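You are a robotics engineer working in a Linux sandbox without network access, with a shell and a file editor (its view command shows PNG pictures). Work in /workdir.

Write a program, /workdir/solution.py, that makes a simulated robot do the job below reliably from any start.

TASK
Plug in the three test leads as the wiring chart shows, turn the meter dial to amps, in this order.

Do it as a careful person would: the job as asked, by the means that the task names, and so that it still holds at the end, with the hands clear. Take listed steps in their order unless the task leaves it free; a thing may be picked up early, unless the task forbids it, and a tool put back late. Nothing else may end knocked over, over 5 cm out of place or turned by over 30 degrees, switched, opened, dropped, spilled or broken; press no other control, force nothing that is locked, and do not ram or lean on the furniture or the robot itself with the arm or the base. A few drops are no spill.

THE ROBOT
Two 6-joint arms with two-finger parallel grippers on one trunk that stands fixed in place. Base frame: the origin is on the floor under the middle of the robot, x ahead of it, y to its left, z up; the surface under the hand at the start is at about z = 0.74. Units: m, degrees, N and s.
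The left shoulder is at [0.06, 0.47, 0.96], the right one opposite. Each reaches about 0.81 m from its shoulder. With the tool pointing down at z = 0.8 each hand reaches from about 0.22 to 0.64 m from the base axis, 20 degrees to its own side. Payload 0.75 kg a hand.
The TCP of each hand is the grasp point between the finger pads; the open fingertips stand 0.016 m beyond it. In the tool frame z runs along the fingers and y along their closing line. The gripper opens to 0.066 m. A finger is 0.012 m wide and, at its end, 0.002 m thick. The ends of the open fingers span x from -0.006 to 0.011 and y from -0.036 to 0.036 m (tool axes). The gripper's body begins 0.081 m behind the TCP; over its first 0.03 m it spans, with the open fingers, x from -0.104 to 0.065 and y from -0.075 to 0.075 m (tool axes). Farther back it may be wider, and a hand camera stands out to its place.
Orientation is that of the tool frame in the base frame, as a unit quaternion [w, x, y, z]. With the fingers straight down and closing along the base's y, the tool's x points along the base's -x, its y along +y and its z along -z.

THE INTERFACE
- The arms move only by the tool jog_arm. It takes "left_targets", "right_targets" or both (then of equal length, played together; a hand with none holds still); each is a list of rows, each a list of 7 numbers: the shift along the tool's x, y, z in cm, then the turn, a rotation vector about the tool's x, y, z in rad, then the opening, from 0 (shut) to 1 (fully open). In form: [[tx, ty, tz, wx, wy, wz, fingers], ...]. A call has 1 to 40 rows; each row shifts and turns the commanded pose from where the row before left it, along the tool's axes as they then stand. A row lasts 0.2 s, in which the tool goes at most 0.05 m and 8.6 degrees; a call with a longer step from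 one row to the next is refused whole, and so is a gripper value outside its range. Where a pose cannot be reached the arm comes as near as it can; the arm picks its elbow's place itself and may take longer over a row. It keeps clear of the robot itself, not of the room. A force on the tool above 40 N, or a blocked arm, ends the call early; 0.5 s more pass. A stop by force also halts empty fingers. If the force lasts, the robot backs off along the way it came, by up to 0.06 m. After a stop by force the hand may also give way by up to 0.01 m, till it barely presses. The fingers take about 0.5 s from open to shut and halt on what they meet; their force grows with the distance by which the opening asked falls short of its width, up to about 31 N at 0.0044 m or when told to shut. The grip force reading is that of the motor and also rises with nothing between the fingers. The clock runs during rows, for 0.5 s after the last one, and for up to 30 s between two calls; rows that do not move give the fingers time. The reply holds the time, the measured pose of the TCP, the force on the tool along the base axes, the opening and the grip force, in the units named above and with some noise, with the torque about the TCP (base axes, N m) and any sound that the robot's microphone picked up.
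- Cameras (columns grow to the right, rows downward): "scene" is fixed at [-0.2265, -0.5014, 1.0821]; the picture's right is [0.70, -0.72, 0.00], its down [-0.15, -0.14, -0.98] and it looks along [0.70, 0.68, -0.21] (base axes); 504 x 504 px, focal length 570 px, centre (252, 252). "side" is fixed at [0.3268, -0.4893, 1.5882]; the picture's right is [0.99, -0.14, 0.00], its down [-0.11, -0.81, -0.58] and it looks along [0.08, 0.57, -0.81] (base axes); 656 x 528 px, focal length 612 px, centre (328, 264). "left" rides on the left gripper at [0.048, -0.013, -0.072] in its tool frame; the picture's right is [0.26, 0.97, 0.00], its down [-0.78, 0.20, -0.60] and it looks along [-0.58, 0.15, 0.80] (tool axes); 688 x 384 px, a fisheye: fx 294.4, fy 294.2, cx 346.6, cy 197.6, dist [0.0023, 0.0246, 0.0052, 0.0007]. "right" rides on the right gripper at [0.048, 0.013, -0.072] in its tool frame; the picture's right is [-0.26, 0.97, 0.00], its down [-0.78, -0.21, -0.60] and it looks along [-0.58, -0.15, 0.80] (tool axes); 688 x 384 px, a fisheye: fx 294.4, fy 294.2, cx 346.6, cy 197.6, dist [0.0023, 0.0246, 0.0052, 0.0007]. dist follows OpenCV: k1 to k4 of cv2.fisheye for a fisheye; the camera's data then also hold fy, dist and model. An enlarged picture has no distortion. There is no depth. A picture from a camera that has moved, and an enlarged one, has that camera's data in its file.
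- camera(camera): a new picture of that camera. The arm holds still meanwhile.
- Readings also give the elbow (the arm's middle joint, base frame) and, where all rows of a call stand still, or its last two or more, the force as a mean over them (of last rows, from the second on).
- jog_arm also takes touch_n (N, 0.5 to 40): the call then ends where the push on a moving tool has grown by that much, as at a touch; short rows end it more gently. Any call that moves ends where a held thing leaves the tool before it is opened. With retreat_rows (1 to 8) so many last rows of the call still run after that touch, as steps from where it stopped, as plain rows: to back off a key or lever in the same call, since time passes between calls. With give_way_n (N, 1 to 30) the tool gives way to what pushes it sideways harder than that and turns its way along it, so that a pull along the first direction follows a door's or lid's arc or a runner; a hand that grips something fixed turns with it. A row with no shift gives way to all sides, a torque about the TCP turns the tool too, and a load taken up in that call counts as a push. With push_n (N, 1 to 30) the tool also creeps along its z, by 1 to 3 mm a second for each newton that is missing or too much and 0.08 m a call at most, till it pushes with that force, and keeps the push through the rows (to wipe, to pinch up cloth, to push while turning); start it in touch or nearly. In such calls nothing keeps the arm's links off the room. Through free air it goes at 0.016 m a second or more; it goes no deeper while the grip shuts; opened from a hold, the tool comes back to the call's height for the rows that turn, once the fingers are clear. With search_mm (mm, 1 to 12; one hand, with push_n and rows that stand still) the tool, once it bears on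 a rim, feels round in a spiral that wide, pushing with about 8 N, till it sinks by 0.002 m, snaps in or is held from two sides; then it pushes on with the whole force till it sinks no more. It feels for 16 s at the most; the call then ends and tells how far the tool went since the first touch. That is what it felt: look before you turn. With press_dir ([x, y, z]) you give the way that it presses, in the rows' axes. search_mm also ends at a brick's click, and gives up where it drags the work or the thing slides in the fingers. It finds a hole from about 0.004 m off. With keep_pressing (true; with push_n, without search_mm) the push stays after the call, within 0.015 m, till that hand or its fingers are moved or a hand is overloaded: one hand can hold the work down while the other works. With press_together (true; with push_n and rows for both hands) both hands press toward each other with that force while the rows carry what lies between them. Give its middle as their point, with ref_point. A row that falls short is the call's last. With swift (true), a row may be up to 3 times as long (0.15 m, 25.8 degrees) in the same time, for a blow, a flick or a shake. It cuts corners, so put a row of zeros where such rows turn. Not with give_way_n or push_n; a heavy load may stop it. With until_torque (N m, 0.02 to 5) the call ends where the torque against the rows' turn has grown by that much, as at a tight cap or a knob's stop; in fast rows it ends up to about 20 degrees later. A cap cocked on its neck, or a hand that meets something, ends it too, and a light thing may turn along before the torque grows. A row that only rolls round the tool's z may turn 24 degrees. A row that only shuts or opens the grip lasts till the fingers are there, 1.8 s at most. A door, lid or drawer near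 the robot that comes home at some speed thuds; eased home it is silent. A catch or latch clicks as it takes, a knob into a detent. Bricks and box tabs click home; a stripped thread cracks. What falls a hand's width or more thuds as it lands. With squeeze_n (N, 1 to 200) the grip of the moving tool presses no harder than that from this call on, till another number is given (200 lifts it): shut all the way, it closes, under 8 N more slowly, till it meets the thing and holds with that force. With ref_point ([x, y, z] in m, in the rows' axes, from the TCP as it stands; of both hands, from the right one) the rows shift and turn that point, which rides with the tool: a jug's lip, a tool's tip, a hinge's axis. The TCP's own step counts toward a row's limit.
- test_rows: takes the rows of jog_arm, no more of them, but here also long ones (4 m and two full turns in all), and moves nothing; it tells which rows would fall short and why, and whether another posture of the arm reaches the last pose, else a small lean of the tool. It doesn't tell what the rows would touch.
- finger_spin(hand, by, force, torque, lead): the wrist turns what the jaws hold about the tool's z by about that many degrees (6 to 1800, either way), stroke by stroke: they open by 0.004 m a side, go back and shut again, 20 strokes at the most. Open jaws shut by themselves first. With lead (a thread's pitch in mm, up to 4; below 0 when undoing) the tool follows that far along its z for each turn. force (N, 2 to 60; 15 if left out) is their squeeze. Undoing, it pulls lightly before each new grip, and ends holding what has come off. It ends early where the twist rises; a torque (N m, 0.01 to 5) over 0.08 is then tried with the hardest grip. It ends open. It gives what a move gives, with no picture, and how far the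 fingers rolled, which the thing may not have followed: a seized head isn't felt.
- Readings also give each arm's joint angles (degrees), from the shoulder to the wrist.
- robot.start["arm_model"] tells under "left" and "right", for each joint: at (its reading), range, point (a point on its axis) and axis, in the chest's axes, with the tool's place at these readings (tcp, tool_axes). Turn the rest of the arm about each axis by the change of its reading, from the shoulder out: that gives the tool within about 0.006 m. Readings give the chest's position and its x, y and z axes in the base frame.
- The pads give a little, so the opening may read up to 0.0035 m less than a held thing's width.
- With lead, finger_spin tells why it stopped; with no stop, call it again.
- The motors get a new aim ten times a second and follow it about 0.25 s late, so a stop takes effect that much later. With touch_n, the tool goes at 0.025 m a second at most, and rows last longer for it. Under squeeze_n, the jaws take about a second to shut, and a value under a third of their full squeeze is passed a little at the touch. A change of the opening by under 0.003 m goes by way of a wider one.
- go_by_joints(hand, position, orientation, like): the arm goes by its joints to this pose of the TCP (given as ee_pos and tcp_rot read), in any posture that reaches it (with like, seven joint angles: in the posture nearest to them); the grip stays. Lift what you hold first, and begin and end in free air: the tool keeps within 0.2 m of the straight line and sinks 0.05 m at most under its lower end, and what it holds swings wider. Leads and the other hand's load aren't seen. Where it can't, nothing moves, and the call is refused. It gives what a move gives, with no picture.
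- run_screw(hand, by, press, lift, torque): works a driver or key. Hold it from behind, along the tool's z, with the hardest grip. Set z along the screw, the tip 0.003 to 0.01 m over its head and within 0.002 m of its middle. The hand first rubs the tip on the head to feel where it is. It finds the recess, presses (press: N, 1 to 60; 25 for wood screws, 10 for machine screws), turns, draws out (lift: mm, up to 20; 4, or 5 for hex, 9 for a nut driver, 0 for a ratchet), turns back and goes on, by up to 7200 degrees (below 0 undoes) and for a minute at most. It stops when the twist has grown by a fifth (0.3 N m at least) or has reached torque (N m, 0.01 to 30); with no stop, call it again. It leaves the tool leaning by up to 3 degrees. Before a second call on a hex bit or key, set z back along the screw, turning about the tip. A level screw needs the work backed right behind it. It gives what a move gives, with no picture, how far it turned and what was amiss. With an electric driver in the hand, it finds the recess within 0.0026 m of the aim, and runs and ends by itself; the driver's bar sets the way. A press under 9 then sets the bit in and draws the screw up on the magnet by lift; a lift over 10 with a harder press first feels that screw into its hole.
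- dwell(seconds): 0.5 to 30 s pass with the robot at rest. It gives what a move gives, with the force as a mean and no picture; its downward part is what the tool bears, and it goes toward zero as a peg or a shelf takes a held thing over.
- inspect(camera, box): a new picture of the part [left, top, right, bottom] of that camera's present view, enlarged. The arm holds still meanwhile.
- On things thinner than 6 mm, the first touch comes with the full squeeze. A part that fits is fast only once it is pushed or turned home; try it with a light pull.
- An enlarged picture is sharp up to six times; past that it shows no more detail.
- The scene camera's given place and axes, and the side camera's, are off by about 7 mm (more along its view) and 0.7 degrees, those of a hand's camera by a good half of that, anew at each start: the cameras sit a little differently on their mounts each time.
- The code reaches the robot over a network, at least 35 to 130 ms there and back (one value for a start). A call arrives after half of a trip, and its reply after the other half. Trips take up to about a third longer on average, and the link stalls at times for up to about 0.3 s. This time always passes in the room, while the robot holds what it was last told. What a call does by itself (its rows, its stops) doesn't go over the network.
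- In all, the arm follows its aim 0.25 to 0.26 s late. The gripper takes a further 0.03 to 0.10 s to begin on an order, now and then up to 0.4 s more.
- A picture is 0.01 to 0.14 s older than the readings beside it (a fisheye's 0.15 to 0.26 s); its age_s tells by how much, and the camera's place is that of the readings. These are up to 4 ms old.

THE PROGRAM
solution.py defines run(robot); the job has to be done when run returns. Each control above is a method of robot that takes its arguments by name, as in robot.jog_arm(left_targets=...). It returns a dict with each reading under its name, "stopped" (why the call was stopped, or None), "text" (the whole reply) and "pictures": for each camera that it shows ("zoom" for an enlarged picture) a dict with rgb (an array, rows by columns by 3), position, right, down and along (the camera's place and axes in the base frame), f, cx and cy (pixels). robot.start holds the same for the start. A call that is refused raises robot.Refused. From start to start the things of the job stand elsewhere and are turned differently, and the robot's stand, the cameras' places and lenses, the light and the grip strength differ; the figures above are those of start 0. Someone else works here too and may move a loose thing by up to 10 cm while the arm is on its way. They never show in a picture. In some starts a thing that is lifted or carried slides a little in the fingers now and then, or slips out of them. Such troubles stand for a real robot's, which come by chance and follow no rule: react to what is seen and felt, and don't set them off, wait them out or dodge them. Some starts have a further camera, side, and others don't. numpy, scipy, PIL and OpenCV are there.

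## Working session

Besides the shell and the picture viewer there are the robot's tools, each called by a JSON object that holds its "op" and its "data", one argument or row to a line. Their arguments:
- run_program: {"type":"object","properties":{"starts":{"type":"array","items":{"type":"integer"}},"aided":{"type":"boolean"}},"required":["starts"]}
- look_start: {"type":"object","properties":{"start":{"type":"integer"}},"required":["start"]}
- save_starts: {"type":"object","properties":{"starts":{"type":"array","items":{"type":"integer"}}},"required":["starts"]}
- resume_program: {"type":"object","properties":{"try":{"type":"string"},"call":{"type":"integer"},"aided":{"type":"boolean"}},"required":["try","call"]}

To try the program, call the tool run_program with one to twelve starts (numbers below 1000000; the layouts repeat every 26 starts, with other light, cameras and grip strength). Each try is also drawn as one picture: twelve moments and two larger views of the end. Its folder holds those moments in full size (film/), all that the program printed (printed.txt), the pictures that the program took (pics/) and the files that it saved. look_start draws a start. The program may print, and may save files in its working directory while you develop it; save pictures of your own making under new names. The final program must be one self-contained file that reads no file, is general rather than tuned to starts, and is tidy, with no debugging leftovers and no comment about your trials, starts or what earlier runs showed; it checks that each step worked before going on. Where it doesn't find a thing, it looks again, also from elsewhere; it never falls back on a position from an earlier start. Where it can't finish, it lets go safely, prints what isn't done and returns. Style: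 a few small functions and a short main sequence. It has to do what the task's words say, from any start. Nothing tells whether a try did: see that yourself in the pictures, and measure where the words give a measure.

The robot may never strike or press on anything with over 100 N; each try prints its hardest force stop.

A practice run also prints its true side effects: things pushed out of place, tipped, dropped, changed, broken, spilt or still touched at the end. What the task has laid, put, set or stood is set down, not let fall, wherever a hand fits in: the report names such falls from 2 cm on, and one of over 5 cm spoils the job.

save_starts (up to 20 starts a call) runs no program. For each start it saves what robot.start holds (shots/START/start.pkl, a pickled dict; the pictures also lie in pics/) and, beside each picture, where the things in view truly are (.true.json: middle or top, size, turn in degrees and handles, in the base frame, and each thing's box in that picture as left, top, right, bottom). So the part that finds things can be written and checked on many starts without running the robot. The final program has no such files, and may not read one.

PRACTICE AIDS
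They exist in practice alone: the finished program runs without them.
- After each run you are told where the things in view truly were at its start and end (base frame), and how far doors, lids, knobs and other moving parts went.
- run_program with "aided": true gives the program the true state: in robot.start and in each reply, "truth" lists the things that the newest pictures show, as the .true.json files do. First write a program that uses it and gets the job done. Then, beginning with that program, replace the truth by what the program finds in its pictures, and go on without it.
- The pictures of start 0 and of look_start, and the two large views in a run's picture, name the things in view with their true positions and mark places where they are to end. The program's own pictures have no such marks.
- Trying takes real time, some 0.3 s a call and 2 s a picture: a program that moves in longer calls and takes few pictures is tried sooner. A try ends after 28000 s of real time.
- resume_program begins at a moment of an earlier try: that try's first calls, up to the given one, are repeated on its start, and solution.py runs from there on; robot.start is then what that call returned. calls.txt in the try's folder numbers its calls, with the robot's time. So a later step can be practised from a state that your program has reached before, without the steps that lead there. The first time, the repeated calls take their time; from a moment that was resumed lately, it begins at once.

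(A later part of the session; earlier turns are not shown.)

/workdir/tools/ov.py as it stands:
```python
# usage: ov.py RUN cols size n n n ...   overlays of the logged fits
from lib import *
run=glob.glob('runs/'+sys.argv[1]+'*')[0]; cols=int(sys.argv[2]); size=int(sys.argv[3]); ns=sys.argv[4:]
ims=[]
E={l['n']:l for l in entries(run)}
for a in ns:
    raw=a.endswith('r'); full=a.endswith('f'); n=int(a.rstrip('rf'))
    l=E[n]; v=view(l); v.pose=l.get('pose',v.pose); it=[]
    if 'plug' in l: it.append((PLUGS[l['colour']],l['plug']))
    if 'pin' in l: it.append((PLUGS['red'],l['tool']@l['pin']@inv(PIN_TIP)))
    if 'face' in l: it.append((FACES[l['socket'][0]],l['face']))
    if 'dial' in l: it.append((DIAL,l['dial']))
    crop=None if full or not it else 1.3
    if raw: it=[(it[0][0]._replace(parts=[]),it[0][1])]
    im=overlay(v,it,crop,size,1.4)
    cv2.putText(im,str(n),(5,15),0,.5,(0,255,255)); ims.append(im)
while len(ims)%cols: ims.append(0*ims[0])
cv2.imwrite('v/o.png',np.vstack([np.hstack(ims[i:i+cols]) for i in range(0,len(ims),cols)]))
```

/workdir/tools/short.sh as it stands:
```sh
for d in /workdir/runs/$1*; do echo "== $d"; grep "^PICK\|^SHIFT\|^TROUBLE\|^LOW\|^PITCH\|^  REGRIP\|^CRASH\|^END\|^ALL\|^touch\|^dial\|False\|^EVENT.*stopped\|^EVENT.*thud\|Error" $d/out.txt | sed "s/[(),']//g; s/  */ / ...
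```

{"op": "run_program", "data": {
  "starts": [151,154,155,132,134,131,141,153,137,144,130,177]
}}

```text
start 151: the program ran to its end; ended at 510 s after 331 calls; force stops 0; side effects: none; picture: runs/042_start151/film.png
truly, at the start (base frame, m): red test lead middle [0.232, -0.03, 0.743]; red banana plug middle [0.22, 0.232, 0.746], turned -82.0 degrees; red banana plug middle [0.245, -0.292, 0.746], turned -103.0 degrees; yellow test lead middle [0.354, -0.093, 0.743]; yellow banana plug middle [0.363, 0.103, 0.746], turned -75.0 degrees; yellow banana plug middle [0.346, -0.291, 0.746], turned -105.0 degrees; black test lead middle [0.39, -0.079, 0.743]; black banana plug middle [0.4, 0.138, 0.746], turned -79.0 degrees; black banana plug middle [0.381, -0.296, 0.746], turned -115.0 degrees; meter dial middle [0.512, -0.255, 0.782], turned to 0.0 degrees (shut 0.0, open 135.0); test jig middle [0.516, -0.095, 0.759], turned -96.0 degrees; bench supply middle [0.572, 0.133, 0.81], turned -74.0 degrees; teal microscope camera middle [0.303, 0.298, 0.759], turned -84.0 degrees; orange multimeter middle [0.524, -0.256, 0.758], turned -94.0 degrees; rubber eye cup middle [0.372, 0.322, 0.747], turned -90.0 degrees; eyepiece middle [0.438, 0.322, 0.764], turned -90.0 degrees
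truly, at the end (base frame, m): red test lead middle [0.404, -0.058, 0.793]; red banana plug middle [0.481, 0.075, 0.782], turned -74.0 degrees; red banana plug middle [0.462, -0.219, 0.789], turned 144.0 degrees; yellow test lead middle [0.492, -0.183, 0.888]; yellow banana plug middle [0.472, -0.11, 0.782], turned -4.0 degrees; yellow banana plug middle [0.46, -0.245, 0.789], turned 174.0 degrees; black test lead middle [0.435, 0.026, 0.783]; black banana plug middle [0.465, 0.133, 0.782], turned -5.0 degrees; black banana plug middle [0.476, -0.07, 0.781], turned 174.0 degrees; meter dial middle [0.515, -0.251, 0.782], turned to 134.7 degrees (shut 0.0, open 135.0); short spacer middle [0.303, 0.436, 0.751], turned -97.0 degrees; red column knob middle [0.303, 0.367, 0.748], turned -90.0 degrees; long spacer middle [0.303, 0.506, 0.76], turned -85.0 degrees; teal microscope camera middle [0.303, 0.298, 0.759], turned -84.0 degrees; camera adapter middle [0.372, 0.472, 0.761], turned -90.0 degrees; rubber eye cup middle [0.372, 0.392, 0.747], turned -90.0 degrees
truly, parts that move: meter dial turns from 0 (shut) to 135 (open) degrees: 0 at the start, 0 to 135 on the way, 134.7 at the end
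All three leads are plugged in, and the dial points at amps.

start 154: the program ran to its end; ended at 722 s after 359 calls; force stops 4, the hardest at 40 N; side effects: none; picture: runs/042_start154/film.png
truly, at the start (base frame, m): red test lead middle [0.326, -0.006, 0.743]; red banana plug middle [0.348, 0.254, 0.746], turned -89.0 degrees; red banana plug middle [0.304, -0.268, 0.746], turned -111.0 degrees; yellow test lead middle [0.448, -0.062, 0.744]; yellow banana plug middle [0.403, 0.129, 0.746], turned -164.0 degrees; yellow banana plug middle [0.495, -0.254, 0.746], turned -29.0 degrees; black test lead middle [0.438, -0.001, 0.743]; black banana plug middle [0.443, 0.216, 0.746], turned -76.0 degrees; black banana plug middle [0.434, -0.218, 0.746], turned -111.0 degrees; meter dial middle [0.596, -0.139, 0.782], turned to 0.0 degrees (shut 0.0, open 135.0); orange multimeter middle [0.608, -0.137, 0.758], turned -82.0 degrees; test jig middle [0.582, 0.0, 0.759], turned -76.0 degrees; bench supply middle [0.58, 0.195, 0.81], turned -80.0 degrees; teal microscope camera middle [0.353, 0.348, 0.759], turned -84.0 degrees
truly, at the end (base frame, m): red test lead middle [0.326, -0.006, 0.743]; red banana plug middle [0.348, 0.254, 0.746], turned -85.0 degrees; red banana plug middle [0.304, -0.268, 0.746], turned -112.0 degrees; yellow test lead middle [0.51, 0.002, 0.841]; yellow banana plug middle [0.465, 0.123, 0.769], turned 61.0 degrees; yellow banana plug middle [0.54, -0.146, 0.789], turned 87.0 degrees; black test lead middle [0.431, 0.165, 0.789]; black banana plug middle [0.425, 0.301, 0.75], turned 47.0 degrees; black banana plug middle [0.516, 0.071, 0.782], turned 171.0 degrees; meter dial middle [0.596, -0.139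, 0.782], turned to 0.0 degrees (shut 0.0, open 135.0); teal microscope camera middle [0.353, 0.348, 0.759], turned -84.0 degrees; red column knob middle [0.353, 0.417, 0.748], turned -90.0 degrees; short spacer middle [0.353, 0.486, 0.751], turned -97.0 degrees; long spacer middle [0.353, 0.556, 0.76], turned -85.0 degrees; rubber eye cup middle [0.422, 0.372, 0.747], turned -90.0 degrees; rubber eye cup middle [0.422, 0.442, 0.747], turned -90.0 degrees
truly, parts that move: meter dial turns from 0 (shut) to 135 (open) degrees: 0 at the start, 0 to 0 on the way, 0 at the end
Trying again: the left arm stopped early
Trying again: the left arm stopped early
Trying again: the left arm stopped early
Trying again: the left arm stopped early
Trying again: a plug lies out of reach
Trying again: a plug lies out of reach
Trying again: a plug lies out of reach
Not done: the plug for supply -, the plug for jig +, the plug for supply +, the plug for meter A, the dial

start 155: the program ran to its end; ended at 783 s after 479 calls; force stops 1, the hardest at 40 N; side effects: none; picture: runs/042_start155/film.png
truly, at the start (base frame, m): red test lead middle [0.372, -0.007, 0.743]; red banana plug middle [0.449, 0.244, 0.746], turned 155.0 degrees; red banana plug middle [0.329, -0.266, 0.746], turned 126.0 degrees; yellow test lead middle [0.375, 0.009, 0.743]; yellow banana plug middle [0.398, 0.205, 0.746], turned -79.0 degrees; yellow banana plug middle [0.351, -0.186, 0.746], turned -110.0 degrees; black test lead middle [0.482, -0.028, 0.743]; black banana plug middle [0.513, 0.187, 0.746], turned -85.0 degrees; black banana plug middle [0.453, -0.243, 0.746], turned -120.0 degrees; meter dial middle [0.596, -0.254, 0.782], turned to 0.0 degrees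 (shut 0.0, open 135.0); orange multimeter middle [0.608, -0.253, 0.758], turned -87.0 degrees; teal microscope camera middle [0.353, 0.298, 0.759], turned -84.0 degrees; bench supply middle [0.603, 0.082, 0.81], turned -95.0 degrees; test jig middle [0.557, -0.079, 0.759], turned -68.0 degrees; rubber eye cup middle [0.422, 0.322, 0.747], turned -90.0 degrees
truly, at the end (base frame, m): red test lead middle [0.475, -0.081, 0.781]; red banana plug middle [0.498, 0.061, 0.782], turned 85.0 degrees; red banana plug middle [0.541, -0.227, 0.789], turned -118.0 degrees; yellow test lead middle [0.519, -0.149, 0.807]; yellow banana plug middle [0.526, -0.113, 0.781], turned 103.0 degrees; yellow banana plug middle [0.542, -0.252, 0.789], turned 163.0 degrees; black test lead middle [0.447, 0.031, 0.781]; black banana plug middle [0.502, 0.121, 0.782], turned 83.0 degrees; black banana plug middle [0.511, -0.075, 0.781], turned -176.0 degrees; meter dial middle [0.598, -0.251, 0.782], turned to 135.0 degrees (shut 0.0, open 135.0); short spacer middle [0.353, 0.436, 0.751], turned -97.0 degrees; red column knob middle [0.353, 0.367, 0.748], turned -90.0 degrees; teal microscope camera middle [0.353, 0.298, 0.759], turned -84.0 degrees; long spacer middle [0.353, 0.506, 0.76], turned -85.0 degrees; camera adapter middle [0.422, 0.472, 0.761], turned -90.0 degrees; rubber eye cup middle [0.422, 0.392, 0.747], turned -90.0 degrees
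truly, parts that move: meter dial turns from 0 (shut) to 135 (open) degrees: 0 at the start, 0 to 135 on the way, 135 at the end
Trying again: the yellow plug can't be reached as it lies
Trying again: the right arm stopped early
All three leads are plugged in, and the dial points at amps.

start 132: the program ran to its end; ended at 761 s after 490 calls; force stops 0; side effects: none; picture: runs/042_start132/film.png
truly, at the start (base frame, m): red test lead middle [0.229, 0.015, 0.743]; red banana plug middle [0.223, 0.277, 0.746], turned -83.0 degrees; red banana plug middle [0.234, -0.247, 0.746], turned -105.0 degrees; yellow test lead middle [0.37, 0.143, 0.743]; yellow banana plug middle [0.383, 0.34, 0.746], turned -75.0 degrees; yellow banana plug middle [0.359, -0.053, 0.746], turned -155.0 degrees; black test lead middle [0.368, -0.02, 0.743]; black banana plug middle [0.294, 0.185, 0.746], turned -153.0 degrees; black banana plug middle [0.423, -0.23, 0.746], turned 24.0 degrees; meter dial middle [0.521, -0.107, 0.782], turned to 0.0 degrees (shut 0.0, open 135.0); orange multimeter middle [0.533, -0.107, 0.758], turned -91.0 degrees; test jig middle [0.597, 0.026, 0.759], turned -77.0 degrees
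truly, at the end (base frame, m): red test lead middle [0.488, 0.033, 0.779]; red banana plug middle [0.577, 0.178, 0.782], turned -46.0 degrees; red banana plug middle [0.468, -0.073, 0.789], turned 156.0 degrees; yellow test lead middle [0.553, -0.06, 0.805]; yellow banana plug middle [0.56, -0.002, 0.781], turned -158.0 degrees; yellow banana plug middle [0.467, -0.098, 0.79], turned 148.0 degrees; black test lead middle [0.564, 0.104, 0.794]; black banana plug middle [0.55, 0.232, 0.782], turned -48.0 degrees; black banana plug middle [0.552, 0.037, 0.781], turned 171.0 degrees; meter dial middle [0.523, -0.102, 0.782], turned to 135.0 degrees (shut 0.0, open 135.0); teal microscope camera middle [0.303, 0.398, 0.759], turned -84.0 degrees; red column knob middle [0.303, 0.467, 0.748], turned -90.0 degrees; rubber eye cup middle [0.372, 0.422, 0.747], turned -90.0 degrees; short spacer middle [0.303, 0.535, 0.751], turned -97.0 degrees; eyepiece middle [0.438, 0.422, 0.764], turned -90.0 degrees; rubber eye cup middle [0.372, 0.492, 0.747], turned -90.0 degrees
truly, parts that move: meter dial turns from 0 (shut) to 135 (open) degrees: 0 at the start, 0 to 135 on the way, 135 at the end
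Trying again: the fingers don't hold what they should
All three leads are plugged in, and the dial points at amps.

start 134: the program ran to its end; ended at 483 s after 304 calls; force stops 0; side effects: none; picture: runs/042_start134/film.png
truly, at the start (base frame, m): red test lead middle [0.227, 0.076, 0.743]; red banana plug middle [0.222, 0.337, 0.746], turned -84.0 degrees; red banana plug middle [0.231, -0.186, 0.746], turned -105.0 degrees; yellow test lead middle [0.279, -0.031, 0.743]; yellow banana plug middle [0.289, 0.166, 0.746], turned -75.0 degrees; yellow banana plug middle [0.27, -0.228, 0.746], turned -106.0 degrees; black test lead middle [0.417, 0.02, 0.743]; black banana plug middle [0.423, 0.237, 0.746], turned -78.0 degrees; black banana plug middle [0.412, -0.197, 0.746], turned -114.0 degrees; meter dial middle [0.535, -0.154, 0.782], turned to 0.0 degrees (shut 0.0, open 135.0); orange multimeter middle [0.547, -0.158, 0.758], turned -112.0 degrees; test jig middle [0.54, 0.066, 0.759], turned -75.0 degrees; teal microscope camera middle [0.303, 0.398, 0.759], turned -84.0 degrees
truly, at the end (base frame, m): red test lead middle [0.489, 0.049, 0.784]; red banana plug middle [0.588, 0.192, 0.782], turned -70.0 degrees; red banana plug middle [0.501, -0.101, 0.789], turned 146.0 degrees; yellow test lead middle [0.517, -0.061, 0.882]; yellow banana plug middle [0.504, 0.036, 0.781], turned 5.0 degrees; yellow banana plug middle [0.49, -0.125, 0.789], turned 66.0 degrees; black test lead middle [0.472, 0.17, 0.777]; black banana plug middle [0.573, 0.25, 0.782], turned 102.0 degrees; black banana plug middle [0.494, 0.075, 0.781], turned -154.0 degrees; meter dial middle [0.541, -0.148, 0.782], turned to 135.0 degrees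 (shut 0.0, open 135.0); teal microscope camera middle [0.303, 0.398, 0.759], turned -84.0 degrees; red column knob middle [0.303, 0.467, 0.748], turned -90.0 degrees; rubber eye cup middle [0.372, 0.422, 0.747], turned -90.0 degrees; short spacer middle [0.303, 0.536, 0.751], turned -97.0 degrees; rubber eye cup middle [0.372, 0.492, 0.747], turned -90.0 degrees; eyepiece middle [0.438, 0.422, 0.764], turned -90.0 degrees
truly, parts that move: meter dial turns from 0 (shut) to 135 (open) degrees: 0 at the start, 0 to 135 on the way, 135 at the end
All three leads are plugged in, and the dial points at amps.

start 131: the program ran to its end; ended at 495 s after 305 calls; force stops 0; side effects: none; picture: runs/042_start131/film.png
truly, at the start (base frame, m): red test lead middle [0.248, 0.059, 0.743]; red banana plug middle [0.25, 0.321, 0.746], turned -85.0 degrees; red banana plug middle [0.246, -0.203, 0.746], turned -107.0 degrees; yellow test lead middle [0.341, -0.027, 0.743]; yellow banana plug middle [0.333, 0.169, 0.746], turned -70.0 degrees; yellow banana plug middle [0.349, -0.225, 0.746], turned -101.0 degrees; black test lead middle [0.396, 0.108, 0.743]; black banana plug middle [0.365, 0.323, 0.746], turned -68.0 degrees; black banana plug middle [0.429, -0.106, 0.746], turned -104.0 degrees; meter dial middle [0.556, -0.094, 0.782], turned to 0.0 degrees (shut 0.0, open 135.0); bench supply middle [0.543, 0.259, 0.81], turned -76.0 degrees; test jig middle [0.551, 0.047, 0.759], turned -96.0 degrees; orange multimeter middle [0.568, -0.092, 0.758], turned -80.0 degrees; teal microscope camera middle [0.303, 0.398, 0.759], turned -84.0 degrees; eyepiece middle [0.438, 0.422, 0.764], turned -90.0 degrees; rubber eye cup middle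 [0.372, 0.422, 0.747], turned -90.0 degrees
truly, at the end (base frame, m): red test lead middle [0.437, 0.063, 0.779]; red banana plug middle [0.45, 0.205, 0.782], turned -52.0 degrees; red banana plug middle [0.5, -0.068, 0.789], turned 159.0 degrees; yellow test lead middle [0.525, -0.04, 0.891]; yellow banana plug middle [0.507, 0.031, 0.781], turned -6.0 degrees; yellow banana plug middle [0.504, -0.094, 0.789], turned 170.0 degrees; black test lead middle [0.431, 0.155, 0.779]; black banana plug middle [0.435, 0.263, 0.782], turned 103.0 degrees; black banana plug middle [0.511, 0.071, 0.781], turned -176.0 degrees; meter dial middle [0.559, -0.086, 0.782], turned to 133.8 degrees (shut 0.0, open 135.0); teal microscope camera middle [0.303, 0.398, 0.759], turned -84.0 degrees; red column knob middle [0.303, 0.467, 0.748], turned -90.0 degrees; rubber eye cup middle [0.372, 0.422, 0.747], turned -90.0 degrees; short spacer middle [0.303, 0.535, 0.751], turned -97.0 degrees; rubber eye cup middle [0.372, 0.492, 0.747], turned -90.0 degrees; eyepiece middle [0.438, 0.422, 0.764], turned -90.0 degrees
truly, parts that move: meter dial turns from 0 (shut) to 135 (open) degrees: 0 at the start, 0 to 135 on the way, 133.8 at the end
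All three leads are plugged in, and the dial points at amps.

start 141: the program ran to its end; ended at 617 s after 358 calls; force stops 0; side effects: none; picture: runs/042_start141/film.png
truly, at the start (base frame, m): red test lead middle [0.268, -0.012, 0.743]; red banana plug middle [0.244, 0.248, 0.746], turned -79.0 degrees; red banana plug middle [0.292, -0.274, 0.746], turned -101.0 degrees; yellow test lead middle [0.316, -0.007, 0.743]; yellow banana plug middle [0.308, 0.189, 0.746], turned -70.0 degrees; yellow banana plug middle [0.325, -0.204, 0.746], turned -100.0 degrees; black test lead middle [0.419, -0.023, 0.743]; black banana plug middle [0.435, 0.194, 0.746], turned -81.0 degrees; black banana plug middle [0.404, -0.239, 0.746], turned -116.0 degrees; meter dial middle [0.531, -0.226, 0.782], turned to 0.0 degrees (shut 0.0, open 135.0); bench supply middle [0.56, 0.142, 0.81], turned -84.0 degrees; teal microscope camera middle [0.303, 0.298, 0.759], turned -84.0 degrees; orange multimeter middle [0.543, -0.228, 0.758], turned -98.0 degrees; eyepiece middle [0.438, 0.322, 0.764], turned -90.0 degrees; rubber eye cup middle [0.372, 0.322, 0.747], turned -90.0 degrees; test jig middle [0.576, -0.06, 0.759], turned -106.0 degrees
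truly, at the end (base frame, m): red test lead middle [0.441, -0.05, 0.785]; red banana plug middle [0.46, 0.102, 0.782], turned 73.0 degrees; red banana plug middle [0.481, -0.19, 0.789], turned 57.0 degrees; yellow test lead middle [0.51, -0.148, 0.887]; yellow banana plug middle [0.478, -0.215, 0.789], turned -8.0 degrees; yellow banana plug middle [0.53, -0.068, 0.781], turned 165.0 degrees; black test lead middle [0.454, 0.062, 0.783]; black banana plug middle [0.454, 0.161, 0.782], turned -74.0 degrees; black banana plug middle [0.541, -0.029, 0.782], turned -175.0 degrees; meter dial middle [0.533, -0.224, 0.782], turned to 135.0 degrees (shut 0.0, open 135.0); short spacer middle [0.303, 0.436, 0.751], turned -97.0 degrees; red column knob middle [0.303, 0.367, 0.748], turned -90.0 degrees; long spacer middle [0.303, 0.506, 0.76], turned -85.0 degrees; teal microscope camera middle [0.303, 0.298, 0.759], turned -84.0 degrees; camera adapter middle [0.372, 0.472, 0.761], turned -90.0 degrees; rubber eye cup middle [0.372, 0.392, 0.747], turned -90.0 degrees
truly, parts that move: meter dial turns from 0 (shut) to 135 (open) degrees: 0 at the start, 0 to 135 on the way, 135 at the end
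Trying again: the yellow plug can't be reached as it lies
All three leads are plugged in, and the dial points at amps.

start 153: the program ran to its end; ended at 618 s after 380 calls; force stops 0; side effects: none; picture: runs/042_start153/film.png
truly, at the start (base frame, m): red test lead middle [0.242, -0.016, 0.743]; red banana plug middle [0.225, 0.245, 0.746], turned -81.0 degrees; red banana plug middle [0.259, -0.278, 0.746], turned -102.0 degrees; yellow test lead middle [0.348, 0.019, 0.743]; yellow banana plug middle [0.344, 0.215, 0.746], turned -71.0 degrees; yellow banana plug middle [0.353, -0.178, 0.746], turned -102.0 degrees; black test lead middle [0.405, -0.053, 0.743]; black banana plug middle [0.442, 0.161, 0.746], turned -86.0 degrees; black banana plug middle [0.369, -0.267, 0.746], turned -122.0 degrees; meter dial middle [0.521, -0.234, 0.782], turned to 0.0 degrees (shut 0.0, open 135.0); bench supply middle [0.571, 0.137, 0.81], turned -70.0 degrees; teal microscope camera middle [0.303, 0.298, 0.759], turned -84.0 degrees; orange multimeter middle [0.533, -0.232, 0.758], turned -82.0 degrees; test jig middle [0.547, -0.063, 0.759], turned -84.0 degrees; rubber eye cup middle [0.372, 0.322, 0.747], turned -90.0 degrees; eyepiece middle [0.438, 0.322, 0.764], turned -90.0 degrees
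truly, at the end (base frame, m): red test lead middle [0.424, -0.075, 0.78]; red banana plug middle [0.484, 0.074, 0.782], turned -20.0 degrees; red banana plug middle [0.463, -0.214, 0.789], turned 167.0 degrees; yellow test lead middle [0.499, -0.132, 0.837]; yellow banana plug middle [0.508, -0.087, 0.781], turned 8.0 degrees; yellow banana plug middle [0.466, -0.24, 0.789], turned 2.0 degrees; black test lead middle [0.438, 0.033, 0.781]; black banana plug middle [0.464, 0.13, 0.782], turned -59.0 degrees; black banana plug middle [0.504, -0.048, 0.781], turned -175.0 degrees; meter dial middle [0.522, -0.233, 0.782], turned to 134.8 degrees (shut 0.0, open 135.0); short spacer middle [0.303, 0.436, 0.751], turned -97.0 degrees; red column knob middle [0.303, 0.367, 0.748], turned -90.0 degrees; teal microscope camera middle [0.303, 0.298, 0.759], turned -84.0 degrees; long spacer middle [0.303, 0.506, 0.76], turned -85.0 degrees; camera adapter middle [0.372, 0.472, 0.761], turned -90.0 degrees; rubber eye cup middle [0.372, 0.392, 0.747], turned -90.0 degrees
truly, parts that move: meter dial turns from 0 (shut) to 135 (open) degrees: 0 at the start, 0 to 135 on the way, 134.8 at the end
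Trying again: the yellow plug can't be reached as it lies
All three leads are plugged in, and the dial points at amps.

start 137: the program ran to its end; ended at 542 s after 335 calls; force stops 0; side effects: none; picture: runs/042_start137/film.png
truly, at the start (base frame, m): red test lead middle [0.316, 0.098, 0.743]; red banana plug middle [0.303, 0.359, 0.746], turned -82.0 degrees; red banana plug middle [0.328, -0.164, 0.746], turned -103.0 degrees; yellow test lead middle [0.449, 0.2, 0.743]; yellow banana plug middle [0.418, 0.394, 0.746], turned -61.0 degrees; yellow banana plug middle [0.468, 0.004, 0.746], turned -85.0 degrees; black test lead middle [0.443, 0.09, 0.744]; black banana plug middle [0.464, 0.305, 0.746], turned -63.0 degrees; black banana plug middle [0.406, -0.123, 0.746], turned 178.0 degrees; meter dial middle [0.567, -0.128, 0.782], turned to 0.0 degrees (shut 0.0, open 135.0); bench supply middle [0.597, 0.271, 0.81], turned -72.0 degrees; teal microscope camera middle [0.353, 0.448, 0.759], turned -84.0 degrees; test jig middle [0.578, 0.089, 0.759], turned -55.0 degrees; rubber eye cup middle [0.422, 0.472, 0.747], turned -90.0 degrees; eyepiece middle [0.488, 0.472, 0.764], turned -90.0 degrees; orange multimeter middle [0.578, -0.131, 0.758], turned -103.0 degrees
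truly, at the end (base frame, m): red test lead middle [0.461, 0.057, 0.776]; red banana plug middle [0.509, 0.21, 0.782], turned 106.0 degrees; red banana plug middle [0.519, -0.088, 0.789], turned 157.0 degrees; yellow test lead middle [0.524, 0.006, 0.804]; yellow banana plug middle [0.555, 0.049, 0.781], turned 3.0 degrees; yellow banana plug middle [0.513, -0.113, 0.789], turned -102.0 degrees; black test lead middle [0.472, 0.137, 0.782]; black banana plug middle [0.489, 0.267, 0.782], turned 107.0 degrees; black banana plug middle [0.532, 0.081, 0.781], turned -165.0 degrees; meter dial middle [0.568, -0.127, 0.782], turned to 130.2 degrees (shut 0.0, open 135.0); teal microscope camera middle [0.353, 0.448, 0.759], turned -84.0 degrees; red column knob middle [0.353, 0.517, 0.748], turned -90.0 degrees; rubber eye cup middle [0.422, 0.472, 0.747], turned -90.0 degrees; short spacer middle [0.353, 0.585, 0.751], turned -97.0 degrees; eyepiece middle [0.488, 0.472, 0.764], turned -90.0 degrees; rubber eye cup middle [0.422, 0.542, 0.747], turned -90.0 degrees
truly, parts that move: meter dial turns from 0 (shut) to 135 (open) degrees: 0 at the start, 0 to 135 on the way, 130.2 at the end
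All three leads are plugged in, and the dial points at amps.

start 144: the program ran to its end; ended at 542 s after 321 calls; force stops 0; side effects: none; picture: runs/042_start144/film.png
truly, at the start (base frame, m): red test lead middle [0.286, 0.112, 0.743]; red banana plug middle [0.255, 0.372, 0.746], turned -56.0 degrees; red banana plug middle [0.318, -0.148, 0.746], turned -110.0 degrees; yellow test lead middle [0.286, 0.052, 0.745]; yellow banana plug middle [0.314, 0.241, 0.746], turned -62.0 degrees; yellow banana plug middle [0.265, -0.14, 0.746], turned -104.0 degrees; black test lead middle [0.462, 0.203, 0.743]; black banana plug middle [0.51, 0.415, 0.746], turned -89.0 degrees; black banana plug middle [0.416, -0.009, 0.746], turned -125.0 degrees; meter dial middle [0.54, -0.069, 0.782], turned to 0.0 degrees (shut 0.0, open 135.0); orange multimeter middle [0.552, -0.072, 0.758], turned -105.0 degrees; test jig middle [0.522, 0.11, 0.759], turned -81.0 degrees; bench supply middle [0.579, 0.278, 0.81], turned -96.0 degrees; teal microscope camera middle [0.303, 0.498, 0.759], turned -84.0 degrees
truly, at the end (base frame, m): red test lead middle [0.435, 0.121, 0.78]; red banana plug middle [0.473, 0.258, 0.782], turned 83.0 degrees; red banana plug middle [0.495, -0.027, 0.789], turned 166.0 degrees; yellow test lead middle [0.51, 0.001, 0.884]; yellow banana plug middle [0.483, 0.083, 0.781], turned 10.0 degrees; yellow banana plug middle [0.488, -0.052, 0.789], turned 77.0 degrees; black test lead middle [0.423, 0.234, 0.784]; black banana plug middle [0.479, 0.318, 0.782], turned 83.0 degrees; black banana plug middle [0.477, 0.123, 0.781], turned -170.0 degrees; meter dial middle [0.542, -0.067, 0.782], turned to 134.0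 degrees (shut 0.0, open 135.0); teal microscope camera middle [0.303, 0.498, 0.759], turned -84.0 degrees; rubber eye cup middle [0.372, 0.522, 0.747], turned -90.0 degrees; red column knob middle [0.303, 0.567, 0.748], turned -90.0 degrees; eyepiece middle [0.438, 0.522, 0.764], turned -90.0 degrees; rubber eye cup middle [0.372, 0.592, 0.747], turned -90.0 degrees; short spacer middle [0.303, 0.635, 0.751], turned -97.0 degrees
truly, parts that move: meter dial turns from 0 (shut) to 135 (open) degrees: 0 at the start, 0 to 135 on the way, 134 at the end
All three leads are plugged in, and the dial points at amps.

start 130: the program ran to its end; ended at 452 s after 287 calls; force stops 0; side effects: none; picture: runs/042_start130/film.png
truly, at the start (base frame, m): red test lead middle [0.312, 0.105, 0.743]; red banana plug middle [0.324, 0.367, 0.746], turned -87.0 degrees; red banana plug middle [0.301, -0.157, 0.746], turned -109.0 degrees; yellow test lead middle [0.389, 0.172, 0.743]; yellow banana plug middle [0.388, 0.369, 0.746], turned -72.0 degrees; yellow banana plug middle [0.391, -0.025, 0.746], turned -103.0 degrees; black test lead middle [0.432, 0.073, 0.743]; black banana plug middle [0.468, 0.288, 0.746], turned 102.0 degrees; black banana plug middle [0.367, -0.134, 0.746], turned 59.0 degrees; meter dial middle [0.58, -0.086, 0.782], turned to 0.0 degrees (shut 0.0, open 135.0); orange multimeter middle [0.591, -0.089, 0.758], turned -102.0 degrees; test jig middle [0.567, 0.085, 0.759], turned -103.0 degrees; bench supply middle [0.59, 0.278, 0.81], turned -96.0 degrees
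truly, at the end (base frame, m): red test lead middle [0.467, 0.111, 0.78]; red banana plug middle [0.485, 0.258, 0.782], turned 84.0 degrees; red banana plug middle [0.534, -0.046, 0.789], turned 166.0 degrees; yellow test lead middle [0.544, -0.001, 0.889]; yellow banana plug middle [0.522, 0.075, 0.781], turned 8.0 degrees; yellow banana plug middle [0.528, -0.071, 0.789], turned 167.0 degrees; black test lead middle [0.49, 0.218, 0.78]; black banana plug middle [0.491, 0.318, 0.782], turned 84.0 degrees; black banana plug middle [0.531, 0.114, 0.781], turned 177.0 degrees; meter dial middle [0.583, -0.083, 0.782], turned to 135.0 degrees (shut 0.0, open 135.0); teal microscope camera middle [0.353, 0.448, 0.759], turned -84.0 degrees; red column knob middle [0.353, 0.517, 0.748], turned -90.0 degrees; rubber eye cup middle [0.422, 0.472, 0.747], turned -90.0 degrees; short spacer middle [0.353, 0.585, 0.751], turned -97.0 degrees; eyepiece middle [0.488, 0.472, 0.764], turned -90.0 degrees; rubber eye cup middle [0.422, 0.542, 0.747], turned -90.0 degrees
truly, parts that move: meter dial turns from 0 (shut) to 135 (open) degrees: 0 at the start, 0 to 135 on the way, 135 at the end
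All three leads are plugged in, and the dial points at amps.

start 177: the program ran to its end; ended at 489 s after 331 calls; force stops 0; side effects: none; picture: runs/042_start177/film.png
truly, at the start (base frame, m): red test lead middle [0.232, -0.03, 0.743]; red banana plug middle [0.22, 0.232, 0.746], turned -82.0 degrees; red banana plug middle [0.245, -0.292, 0.746], turned -103.0 degrees; yellow test lead middle [0.354, -0.094, 0.743]; yellow banana plug middle [0.363, 0.103, 0.746], turned -75.0 degrees; yellow banana plug middle [0.346, -0.291, 0.746], turned -105.0 degrees; black test lead middle [0.39, -0.079, 0.743]; black banana plug middle [0.4, 0.138, 0.746], turned -79.0 degrees; black banana plug middle [0.381, -0.296, 0.746], turned -115.0 degrees; meter dial middle [0.512, -0.255, 0.782], turned to 0.0 degrees (shut 0.0, open 135.0); bench supply middle [0.572, 0.133, 0.81], turned -74.0 degrees; test jig middle [0.516, -0.095, 0.759], turned -96.0 degrees; teal microscope camera middle [0.303, 0.298, 0.759], turned -84.0 degrees; rubber eye cup middle [0.372, 0.322, 0.747], turned -90.0 degrees; eyepiece middle [0.438, 0.322, 0.764], turned -90.0 degrees
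truly, at the end (base frame, m): red test lead middle [0.401, -0.058, 0.791]; red banana plug middle [0.481, 0.075, 0.782], turned -74.0 degrees; red banana plug middle [0.46, -0.222, 0.789], turned 148.0 degrees; yellow test lead middle [0.489, -0.184, 0.888]; yellow banana plug middle [0.472, -0.11, 0.781], turned -6.0 degrees; yellow banana plug middle [0.458, -0.247, 0.789], turned 174.0 degrees; black test lead middle [0.434, 0.026, 0.783]; black banana plug middle [0.464, 0.132, 0.782], turned -33.0 degrees; black banana plug middle [0.476, -0.07, 0.781], turned 174.0 degrees; meter dial middle [0.514, -0.253, 0.782], turned to 135.0 degrees (shut 0.0, open 135.0); short spacer middle [0.303, 0.435, 0.751], turned -97.0 degrees; red column knob middle [0.303, 0.367, 0.748], turned -90.0 degrees; long spacer middle [0.303, 0.505, 0.76], turned -85.0 degrees; teal microscope camera middle [0.303, 0.298, 0.759], turned -84.0 degrees; camera adapter middle [0.372, 0.472, 0.761], turned -90.0 degrees; rubber eye cup middle [0.372, 0.392, 0.747], turned -90.0 degrees
truly, parts that move: meter dial turns from 0 (shut) to 135 (open) degrees: 0 at the start, 0 to 135 on the way, 135 at the end
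All three leads are plugged in, and the dial points at amps.
```

```bash
cd /workdir && for s in 154 155 132 141 153; do sh tools/short.sh 042_start$s | grep -v "^dial\|^PITCH\|ALL DONE" | cut -c1-90; done; grep "^LOOK\|pic$\|^PICK\|^SHIFT\|^TROUBLE\|^INSERT" runs/042_start154/out.txt | sed 's/^LOOK.*/L/; s/^\(PICK\|SHIFT\|INSERT\).*/\1/; s/^TROUBLE.*/T/; s/ pic//; s/  */ /g' | tr '\n' ' '
```

```text
== /workdir/runs/042_start154
PICK black 447 217 742|87 left for supply - [ 40. -14. -24. 0.]
PICK black 446 -180 740|-79 right for jig - [40. 0. 24. 0.]
touch [-1.7 0.4 -1.5] on face [ 0. 0.9 -4. ]
SHIFT yellow 415 115 745|134 left to 366 52 756|104 [-4. 0. 15. 0.]
EVENT #123 stopped in row 1 left hand: the force on the tool passed its limit at 40 N the 
TROUBLE #123 the left arm stopped early
EVENT #140 stopped in row 7 left hand: the force on the tool passed its limit at 40 N the 
TROUBLE #140 the left arm stopped early
EVENT #145 stopped in row 4 left hand: the force on the tool passed its limit at 40 N the 
TROUBLE #145 the left arm stopped early
EVENT #150 stopped in row 3 left hand: the force on the tool passed its limit at 40 N the 
TROUBLE #150 the left arm stopped early
EVENT #157 [heard: thud]
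SHIFT yellow 491 -56 743|-74 right to 389 -134 757|-59 [-15. 10. 0. 0.]
PICK yellow 399 -127 747|-103 right for meter COM [26. 0. 24. 0.]
touch [-0.4 -0. -0.7] on face [ 0. 0.1 -1.6]
touch [ 0.1 -1.6 -1.1] on face [ 0. -1.7 -1. ]
touch [-0.1 -0.7 -2.4] on face [ 0. -0.6 -2.5]
TROUBLE #298 a plug lies out of reach
TROUBLE #326 a plug lies out of reach
TROUBLE #354 a plug lies out of reach
END t 722.0 rt 922
== /workdir/runs/042_start155
SHIFT black 516 183 742|81 left to 365 174 757|81 [-26. -10. -15. 0.]
PICK black 368 176 742|76 left for supply - [40. 0. 0. 0.]
PICK black 456 -216 742|-79 right for jig - [40. 0. 12. 0.]
SHIFT yellow 399 202 747|83 left to 291 120 757|98 [7. 0. 0. 0.]
PICK yellow 286 143 754|105 right for jig + [40. 0. 0. 0.]
TROUBLE #161 the yellow plug cant be reached as it lies
SHIFT yellow 286 144 755|105 left to 340 88 757|90 [29. 0. 0. 0.]
PICK yellow 326 117 751|50 right for jig + [26. 0. 0. 0.]
PICK yellow 347 -177 748|-97 right for meter COM [40. 0. 0. 0.]
EVENT #261 stopped in row 1 right hand: the force on the tool passed its limit at 40 N the
TROUBLE #261 the right arm stopped early
SHIFT yellow 340 -184 767|-99 right to 293 -193 757|-114 [7. 0. 0. 0.]
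PICK yellow 282 -203 751|-125 right for meter COM [ 40. 0. -12. 0.]
 REGRIP 8.3 11.1 [ 8.6 -0.1 1.3] [ 0 -2 1] s [0 0 0] F [ 0 -4 -3]
PICK red 445 146 740|100 left for supply + [ 33. -7. -24. 0.]
PICK red 347 -245 748|-172 right for meter A [40. 0. 24. 0.]
END t 782.5 rt 982
== /workdir/runs/042_start132
PICK black 302 184 743|109 left for supply - [40. 0. 0. 0.]
SHIFT black 426 -172 735|-90 right to 315 49 757|-150 [-26. 0. 0. 0.]
PICK black 318 69 748|-176 left for jig - [40. 0. 12. 0.]
touch [-1.9 1. -0.2] on face [-0. 0.8 -3.1]
touch [ 0.2 2. -2.6] on face [ 0. 2.1 -2.3]
 REGRIP 9.6 10.8 [ 9.9 0.2 -0.6] [ 0 -2 0] s [0 0 0] F [ 0 -6 6]
SHIFT yellow 387 346 745|88 left to 382 -100 757|-46 [29. 0. 0. 0.]
PICK yellow 376 -83 744|-102 left for meter COM [40. 7. 0. 0.]
TROUBLE #205 the fingers dont hold what they should
SHIFT yellow 373 -62 747|-88 right to 341 -22 756|-103 [-4. 0. 0. 0.]
PICK yellow 356 -51 741|-104 left for meter COM [40. -7. 0. 0.]
SHIFT yellow 416 -132 744|-110 right to 365 -174 757|99 [ 18. 0. 180. 0.]
PICK yellow 377 -180 745|-94 right for jig + [40. 0. 12. 0.]
PICK red 251 309 746|91 left for supply + [40. 7. 24. 0.]
PICK red 259 -246 737|-114 right for meter A [40. 0. 0. 0.]
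touch [ 0.9 -1.7 1.2] on face [ 0. -1.9 2.8]
END t 760.8 rt 906
== /workdir/runs/042_start141
SHIFT black 434 193 742|88 left to 343 195 756|103 [ 40. -20. -30. 0.]
PICK black 347 211 741|102 left for supply - [40. 0. 0. 0.]
PICK black 400 -192 743|-70 right for jig - [40. 0. 0. 0.]
PICK yellow 302 188 750|95 right for jig + [ 40. -7. -12. 0.]
TROUBLE #129 the yellow plug cant be reached as it lies
SHIFT yellow 302 188 750|95 left to 382 -40 757|-24 [18. 0. 0. 0.]
PICK yellow 387 -48 748|-48 right for meter COM [40. 0. 24. 0.]
PICK yellow 334 -208 748|-144 right for jig + [40. 0. 12. 0.]
PICK red 238 245 745|97 left for supply + [40. 7. 24. 0.]
PICK red 258 -226 748|-91 right for meter A [ 40. 0. -24. 0.]
END t 616.7 rt 750
== /workdir/runs/042_start153
PICK black 445 158 740|79 left for supply - [ 40. -7. -24. 0.]
PICK black 371 -235 742|-90 right for jig - [40. 0. 0. 0.]
SHIFT yellow 345 214 750|90 left to 315 120 757|90 [7. 0. 0. 0.]
PICK yellow 320 135 743|69 right for jig + [40. 0. 24. 0.]
TROUBLE #128 the yellow plug cant be reached as it lies
SHIFT yellow 320 135 744|69 left to 364 90 757|84 [29. 0. 0. 0.]
PICK yellow 369 101 743|50 right for jig + [ 33. 0. -12. 0.]
touch [-1.8 -1.4 -1.5] on face [ 0. -0.9 -4.8]
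PICK yellow 352 -156 751|-148 right for meter COM [33. 0. 24. 0.]
PICK red 228 248 745|92 left for supply + [40. 14. 24. 0.]
PICK red 243 -241 745|-91 right for meter A [ 40. -7. -24. 0.]
END t 617.9 rt 759
 #3 L  #5 L  #7 L PICK  #9  #11  #22 INSERT  #25  #28  #50 L PICK  #52  #54  #67 INSERT  #70  #73  #84  #87  #105 L  #107 L SHIFT  #109  #111 T T T T  #156 L  #159 L  #162 L  #165 L SHIFT  #167  #169  #193 L  #196 L PICK  #198  #200  #212 INSERT  #215  #218  #229  #232  #244  #247  #259  #262  #274  #285 L  #288 L  #291 L  #293 L  #295 L  #298 L T  #305 L  #307 L  #310 L  #313 L  #316 L  #319 L  #321 L  #323 L  #326 L T  #333 L  #335 L  #338 L  #341 L  #344 L  #347 L  #349 L  #351 L  #354 L T 
```

View /workdir/runs/042_start154/film.png

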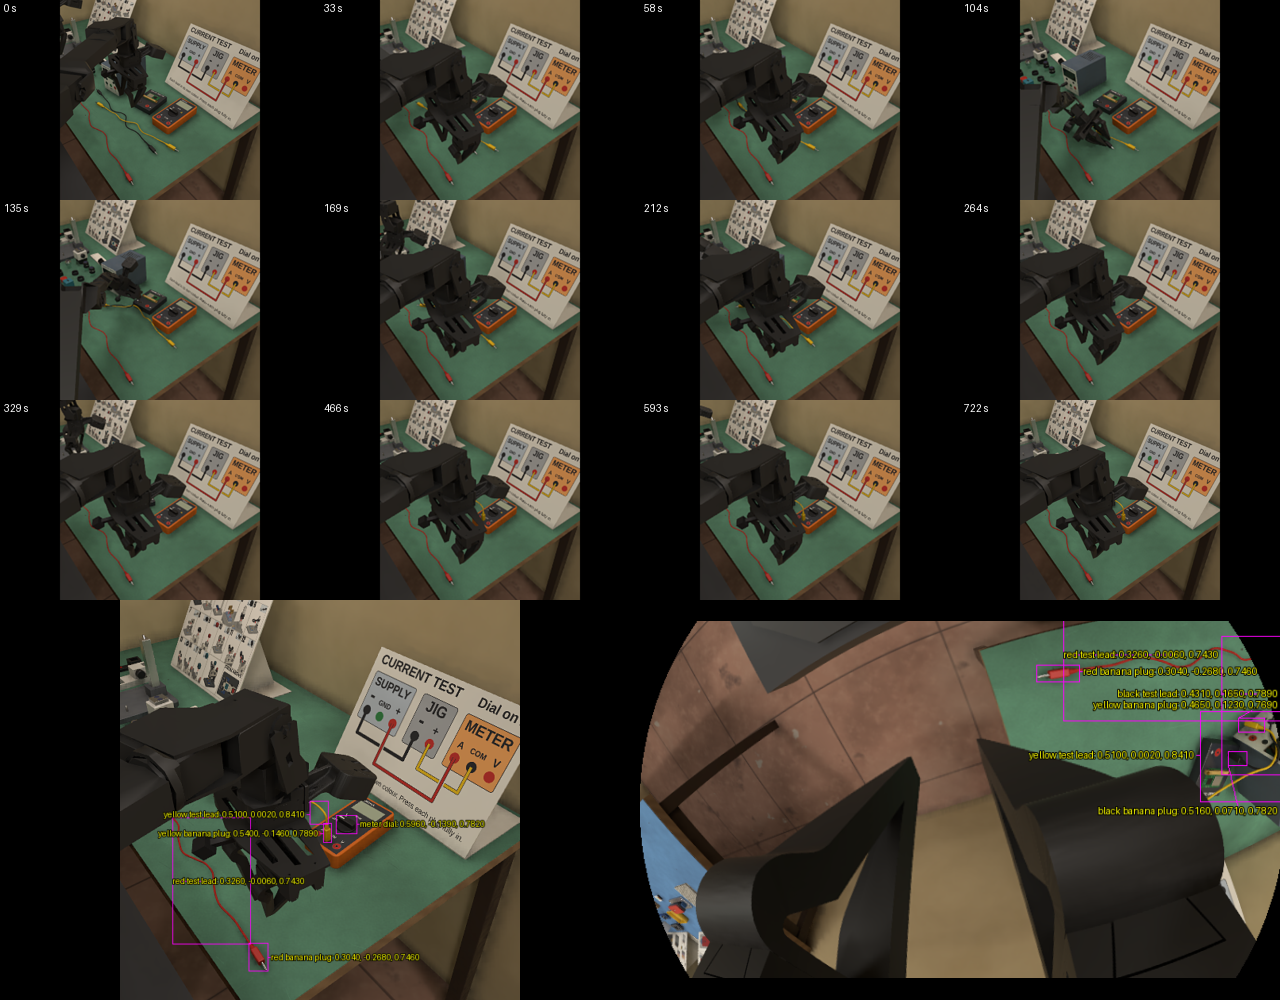

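```bash
cd /workdir && python3 tools/ov.py 042_start154 5 380 105f 109f 111f 156f 159f; cp v/o.png v/o1.png;  awk '/^   #/{n=substr($1,2)+0} n>=111&&n<=157' runs/042_start154/out.txt | grep -v "^   lag\|^   faces\|^MARK\|^  step\|hole" | sed "s/  */ /g; s/rt=[0-9]* //; s/q=\[[^]]*\] //" | cut -c1-110
```

```text
 #111 pic
sight yellow 0.68 (417 121 742|135) [-3.5 -2. 1.6] [-0.1 -0.4 0.2]
tilt [-0.6 -2.8 -0.3]
 #112 l3 t=183.6 p=[418.4 119. 766.6] F=[-11.7 11.6 4.5] w=27.3
 #113 l1 t=184.4 p=[421.6 118.6 763.6] F=[-12.3 12.2 4. ] w=27.3
 #114 l1 t=185.2 p=[422.1 118. 760. ] F=[-12.8 12.5 5.1] w=27.3
 #115 l1 t=186.2 p=[422.2 117.9 759.4] F=[-11. 12.4 8.9] w=27.5
 #116 l1 t=187.1 p=[422.3 117.9 759.3] F=[-4.3 5.7 13. ] w=27.5
 #117 l1 t=188.1 p=[422.4 118.1 759.6] F=[-12.3 12.8 7.4] w=27.3
 down [-6.7 0.2 1. ] [-1 1 0] s [ 3 1 -1] F [ 7 -13 12]
 #118 l2 t=189.1 p=[422.2 117.5 761.5] F=[-3.6 4.4 -0.8] w=27.1
 #119 l1 t=190.1 p=[423.2 118.6 762. ] F=[ 3. 0.1 -0.3] w=10.9
 #120 l3 t=191.4 p=[419.6 121.3 772.1] F=[ 12.5 -10. -7.2] w=10.9
width 10.9
 #121 l20 t=196.1 p=[386.3 79.7 776.1] F=[-0.1 25.7 7. ] w=11.1
 #122 l1 t=196.9 p=[389.2 73.4 772.7] F=[ 7.7 34.9 9.4] w=11.1
 #123 l1 t=198.0 p=[395.1 74.5 768.8] F=[ 8.4 -4.3 0.3] w=10.9
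EVENT #123 stopped in row 1 (left hand): the force on the tool passed its limit at 40 N (the readings are from
TROUBLE #123 the left arm stopped early
 #124 l1 t=198.8 p=[394.3 75.4 768.2] F=[ 8.6 -3.7 -3. ] w=10.9
 #125 l6 t=200.7 p=[386.1 81.1 828. ] F=[ 6.9 -0.3 -9.8] w=10.9
 #126 l10 t=203.3 p=[411.9 111.2 787.8] F=[-10.7 9.2 2. ] w=10.9
 #127 l1 t=204.2 p=[421.6 119.2 783.4] F=[-11. 10.7 2.9] w=10.9
 #128 l1 t=205.0 p=[424.3 118.4 780.6] F=[-12.1 9.4 2.8] w=10.9
 #129 l1 t=205.8 p=[417.1 111.5 777.8] F=[-6.9 7.2 2.7] w=10.9
 #130 l1 t=206.6 p=[427.5 123.9 772.1] F=[-12. 10.1 3.2] w=10.9
 #131 l1 t=207.5 p=[417.5 113.2 769.7] F=[-10.7 11.5 3.4] w=10.9
 #132 l1 t=208.3 p=[422.1 116.3 767.8] F=[-6.6 6.9 3.9] w=10.9
 #133 l1 t=209.1 p=[421.7 117. 762.4] F=[-10.7 11.1 2.8] w=10.9
 #134 l1 t=209.9 p=[421.8 116.8 761.4] F=[-5.7 6. 6.4] w=10.9
 #135 l1 t=210.8 p=[421.4 116.3 761.6] F=[-2.3 7.7 5.5] w=10.9
 down [-2. -1.3 -0.5] [ 1 -2 2] s [ 3 2 -1] F [ 6 -8 2]
 #136 l1 t=211.6 p=[419.6 114.5 761.4] F=[ 6.3 -3.4 -1.1] w=10.9
 #137 l1 t=213.5 p=[419.1 114.1 761.5] F=[ 0.8 -0.5 -0.2] w=23.9
 #138 l4 t=214.9 p=[394.1 114.4 852.8] F=[ 11.5 -11.1 -5.2] w=23.9
 #139 l1 t=215.7 p=[393.8 114.5 852.8] F=[10.4 -9.8 -5.1] w=23.9
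 #140 l12 t=218.1 p=[398.1 129.8 910.4] F=[ -4.9 12.7 -14.3] w=65.9
EVENT #140 stopped in row 7 (left hand): the force on the tool passed its limit at 40 N (the readings are from
TROUBLE #140 the left arm stopped early
 #141 l1 t=218.9 p=[399.6 130.6 910. ] F=[ 0.4 3.1 -11.2] w=65.9
 #142 l1 t=220.1 p=[403.8 135. 909.9] F=[ -0.6 8. -12.4] w=19.7
 #143 l6 t=221.9 p=[414.6 140.1 957.1] F=[ 9.2 2.9 -25.5] w=20.2
 #144 l1 t=222.8 p=[415.1 139.6 958.5] F=[ 10.6 1. -24.3] w=24.8
 #145 l10 t=224.1 p=[413.6 147.1 947.1] F=[-12.5 14.4 -15.5] w=65.7
EVENT #145 stopped in row 4 (left hand): the force on the tool passed its limit at 40 N (the readings are from
TROUBLE #145 the left arm stopped early
 #146 l1 t=224.9 p=[415.7 149. 948.5] F=[ -5.8 7.2 -15.9] w=65.7
 #147 l1 t=226.2 p=[420.2 153.2 948.9] F=[ -5.5 10. -16. ] w=19.1
 #148 l6 t=228.0 p=[435.4 159.1 999.5] F=[-11.2 20.3 -26. ] w=19.3
 #149 l1 t=228.8 p=[ 435.8 158.7 1001.5] F=[ -5.9 15. -23. ] w=24.8
 #150 l12 t=230.0 p=[430.6 160. 975.1] F=[-15.4 13.5 -17.9] w=65.3
EVENT #150 stopped in row 3 (left hand): the force on the tool passed its limit at 40 N (the readings are from
TROUBLE #150 the left arm stopped early
 #151 l1 t=230.8 p=[431.7 159.9 979.4] F=[ -8.2 6.3 -17.9] w=65.5
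 #152 l1 t=231.8 p=[435.2 164.2 979.9] F=[ 2.6 -0.4 -14.1] w=18.9
 #153 l6 t=233.6 p=[ 438. 163.1 1058. ] F=[-17.4 15. -17.5] w=18.5
EVENT #153 ['heard: pop']
 #154 l1 t=234.7 p=[ 438.1 162.6 1057.7] F=[-0.5 -0.1 -3.1] w=23.9
 #155 l15 t=238.3 p=[381.4 206.6 991.6] F=[ 1.4 -2.4 5.2] w=65.5
 #156 pic
LOOK left [494.2 179. ] {'supply': '(478 150 740|-67)'} ['yellow 0.22 (491 -56 740|-74)', 'black -0.03 (566 30
 #157 l13 t=247.9 p=[ 253.2 402.4 1061.3] F=[ 8.2 -4.1 3.5] w=65.5
EVENT #157 ['heard: thud']
```

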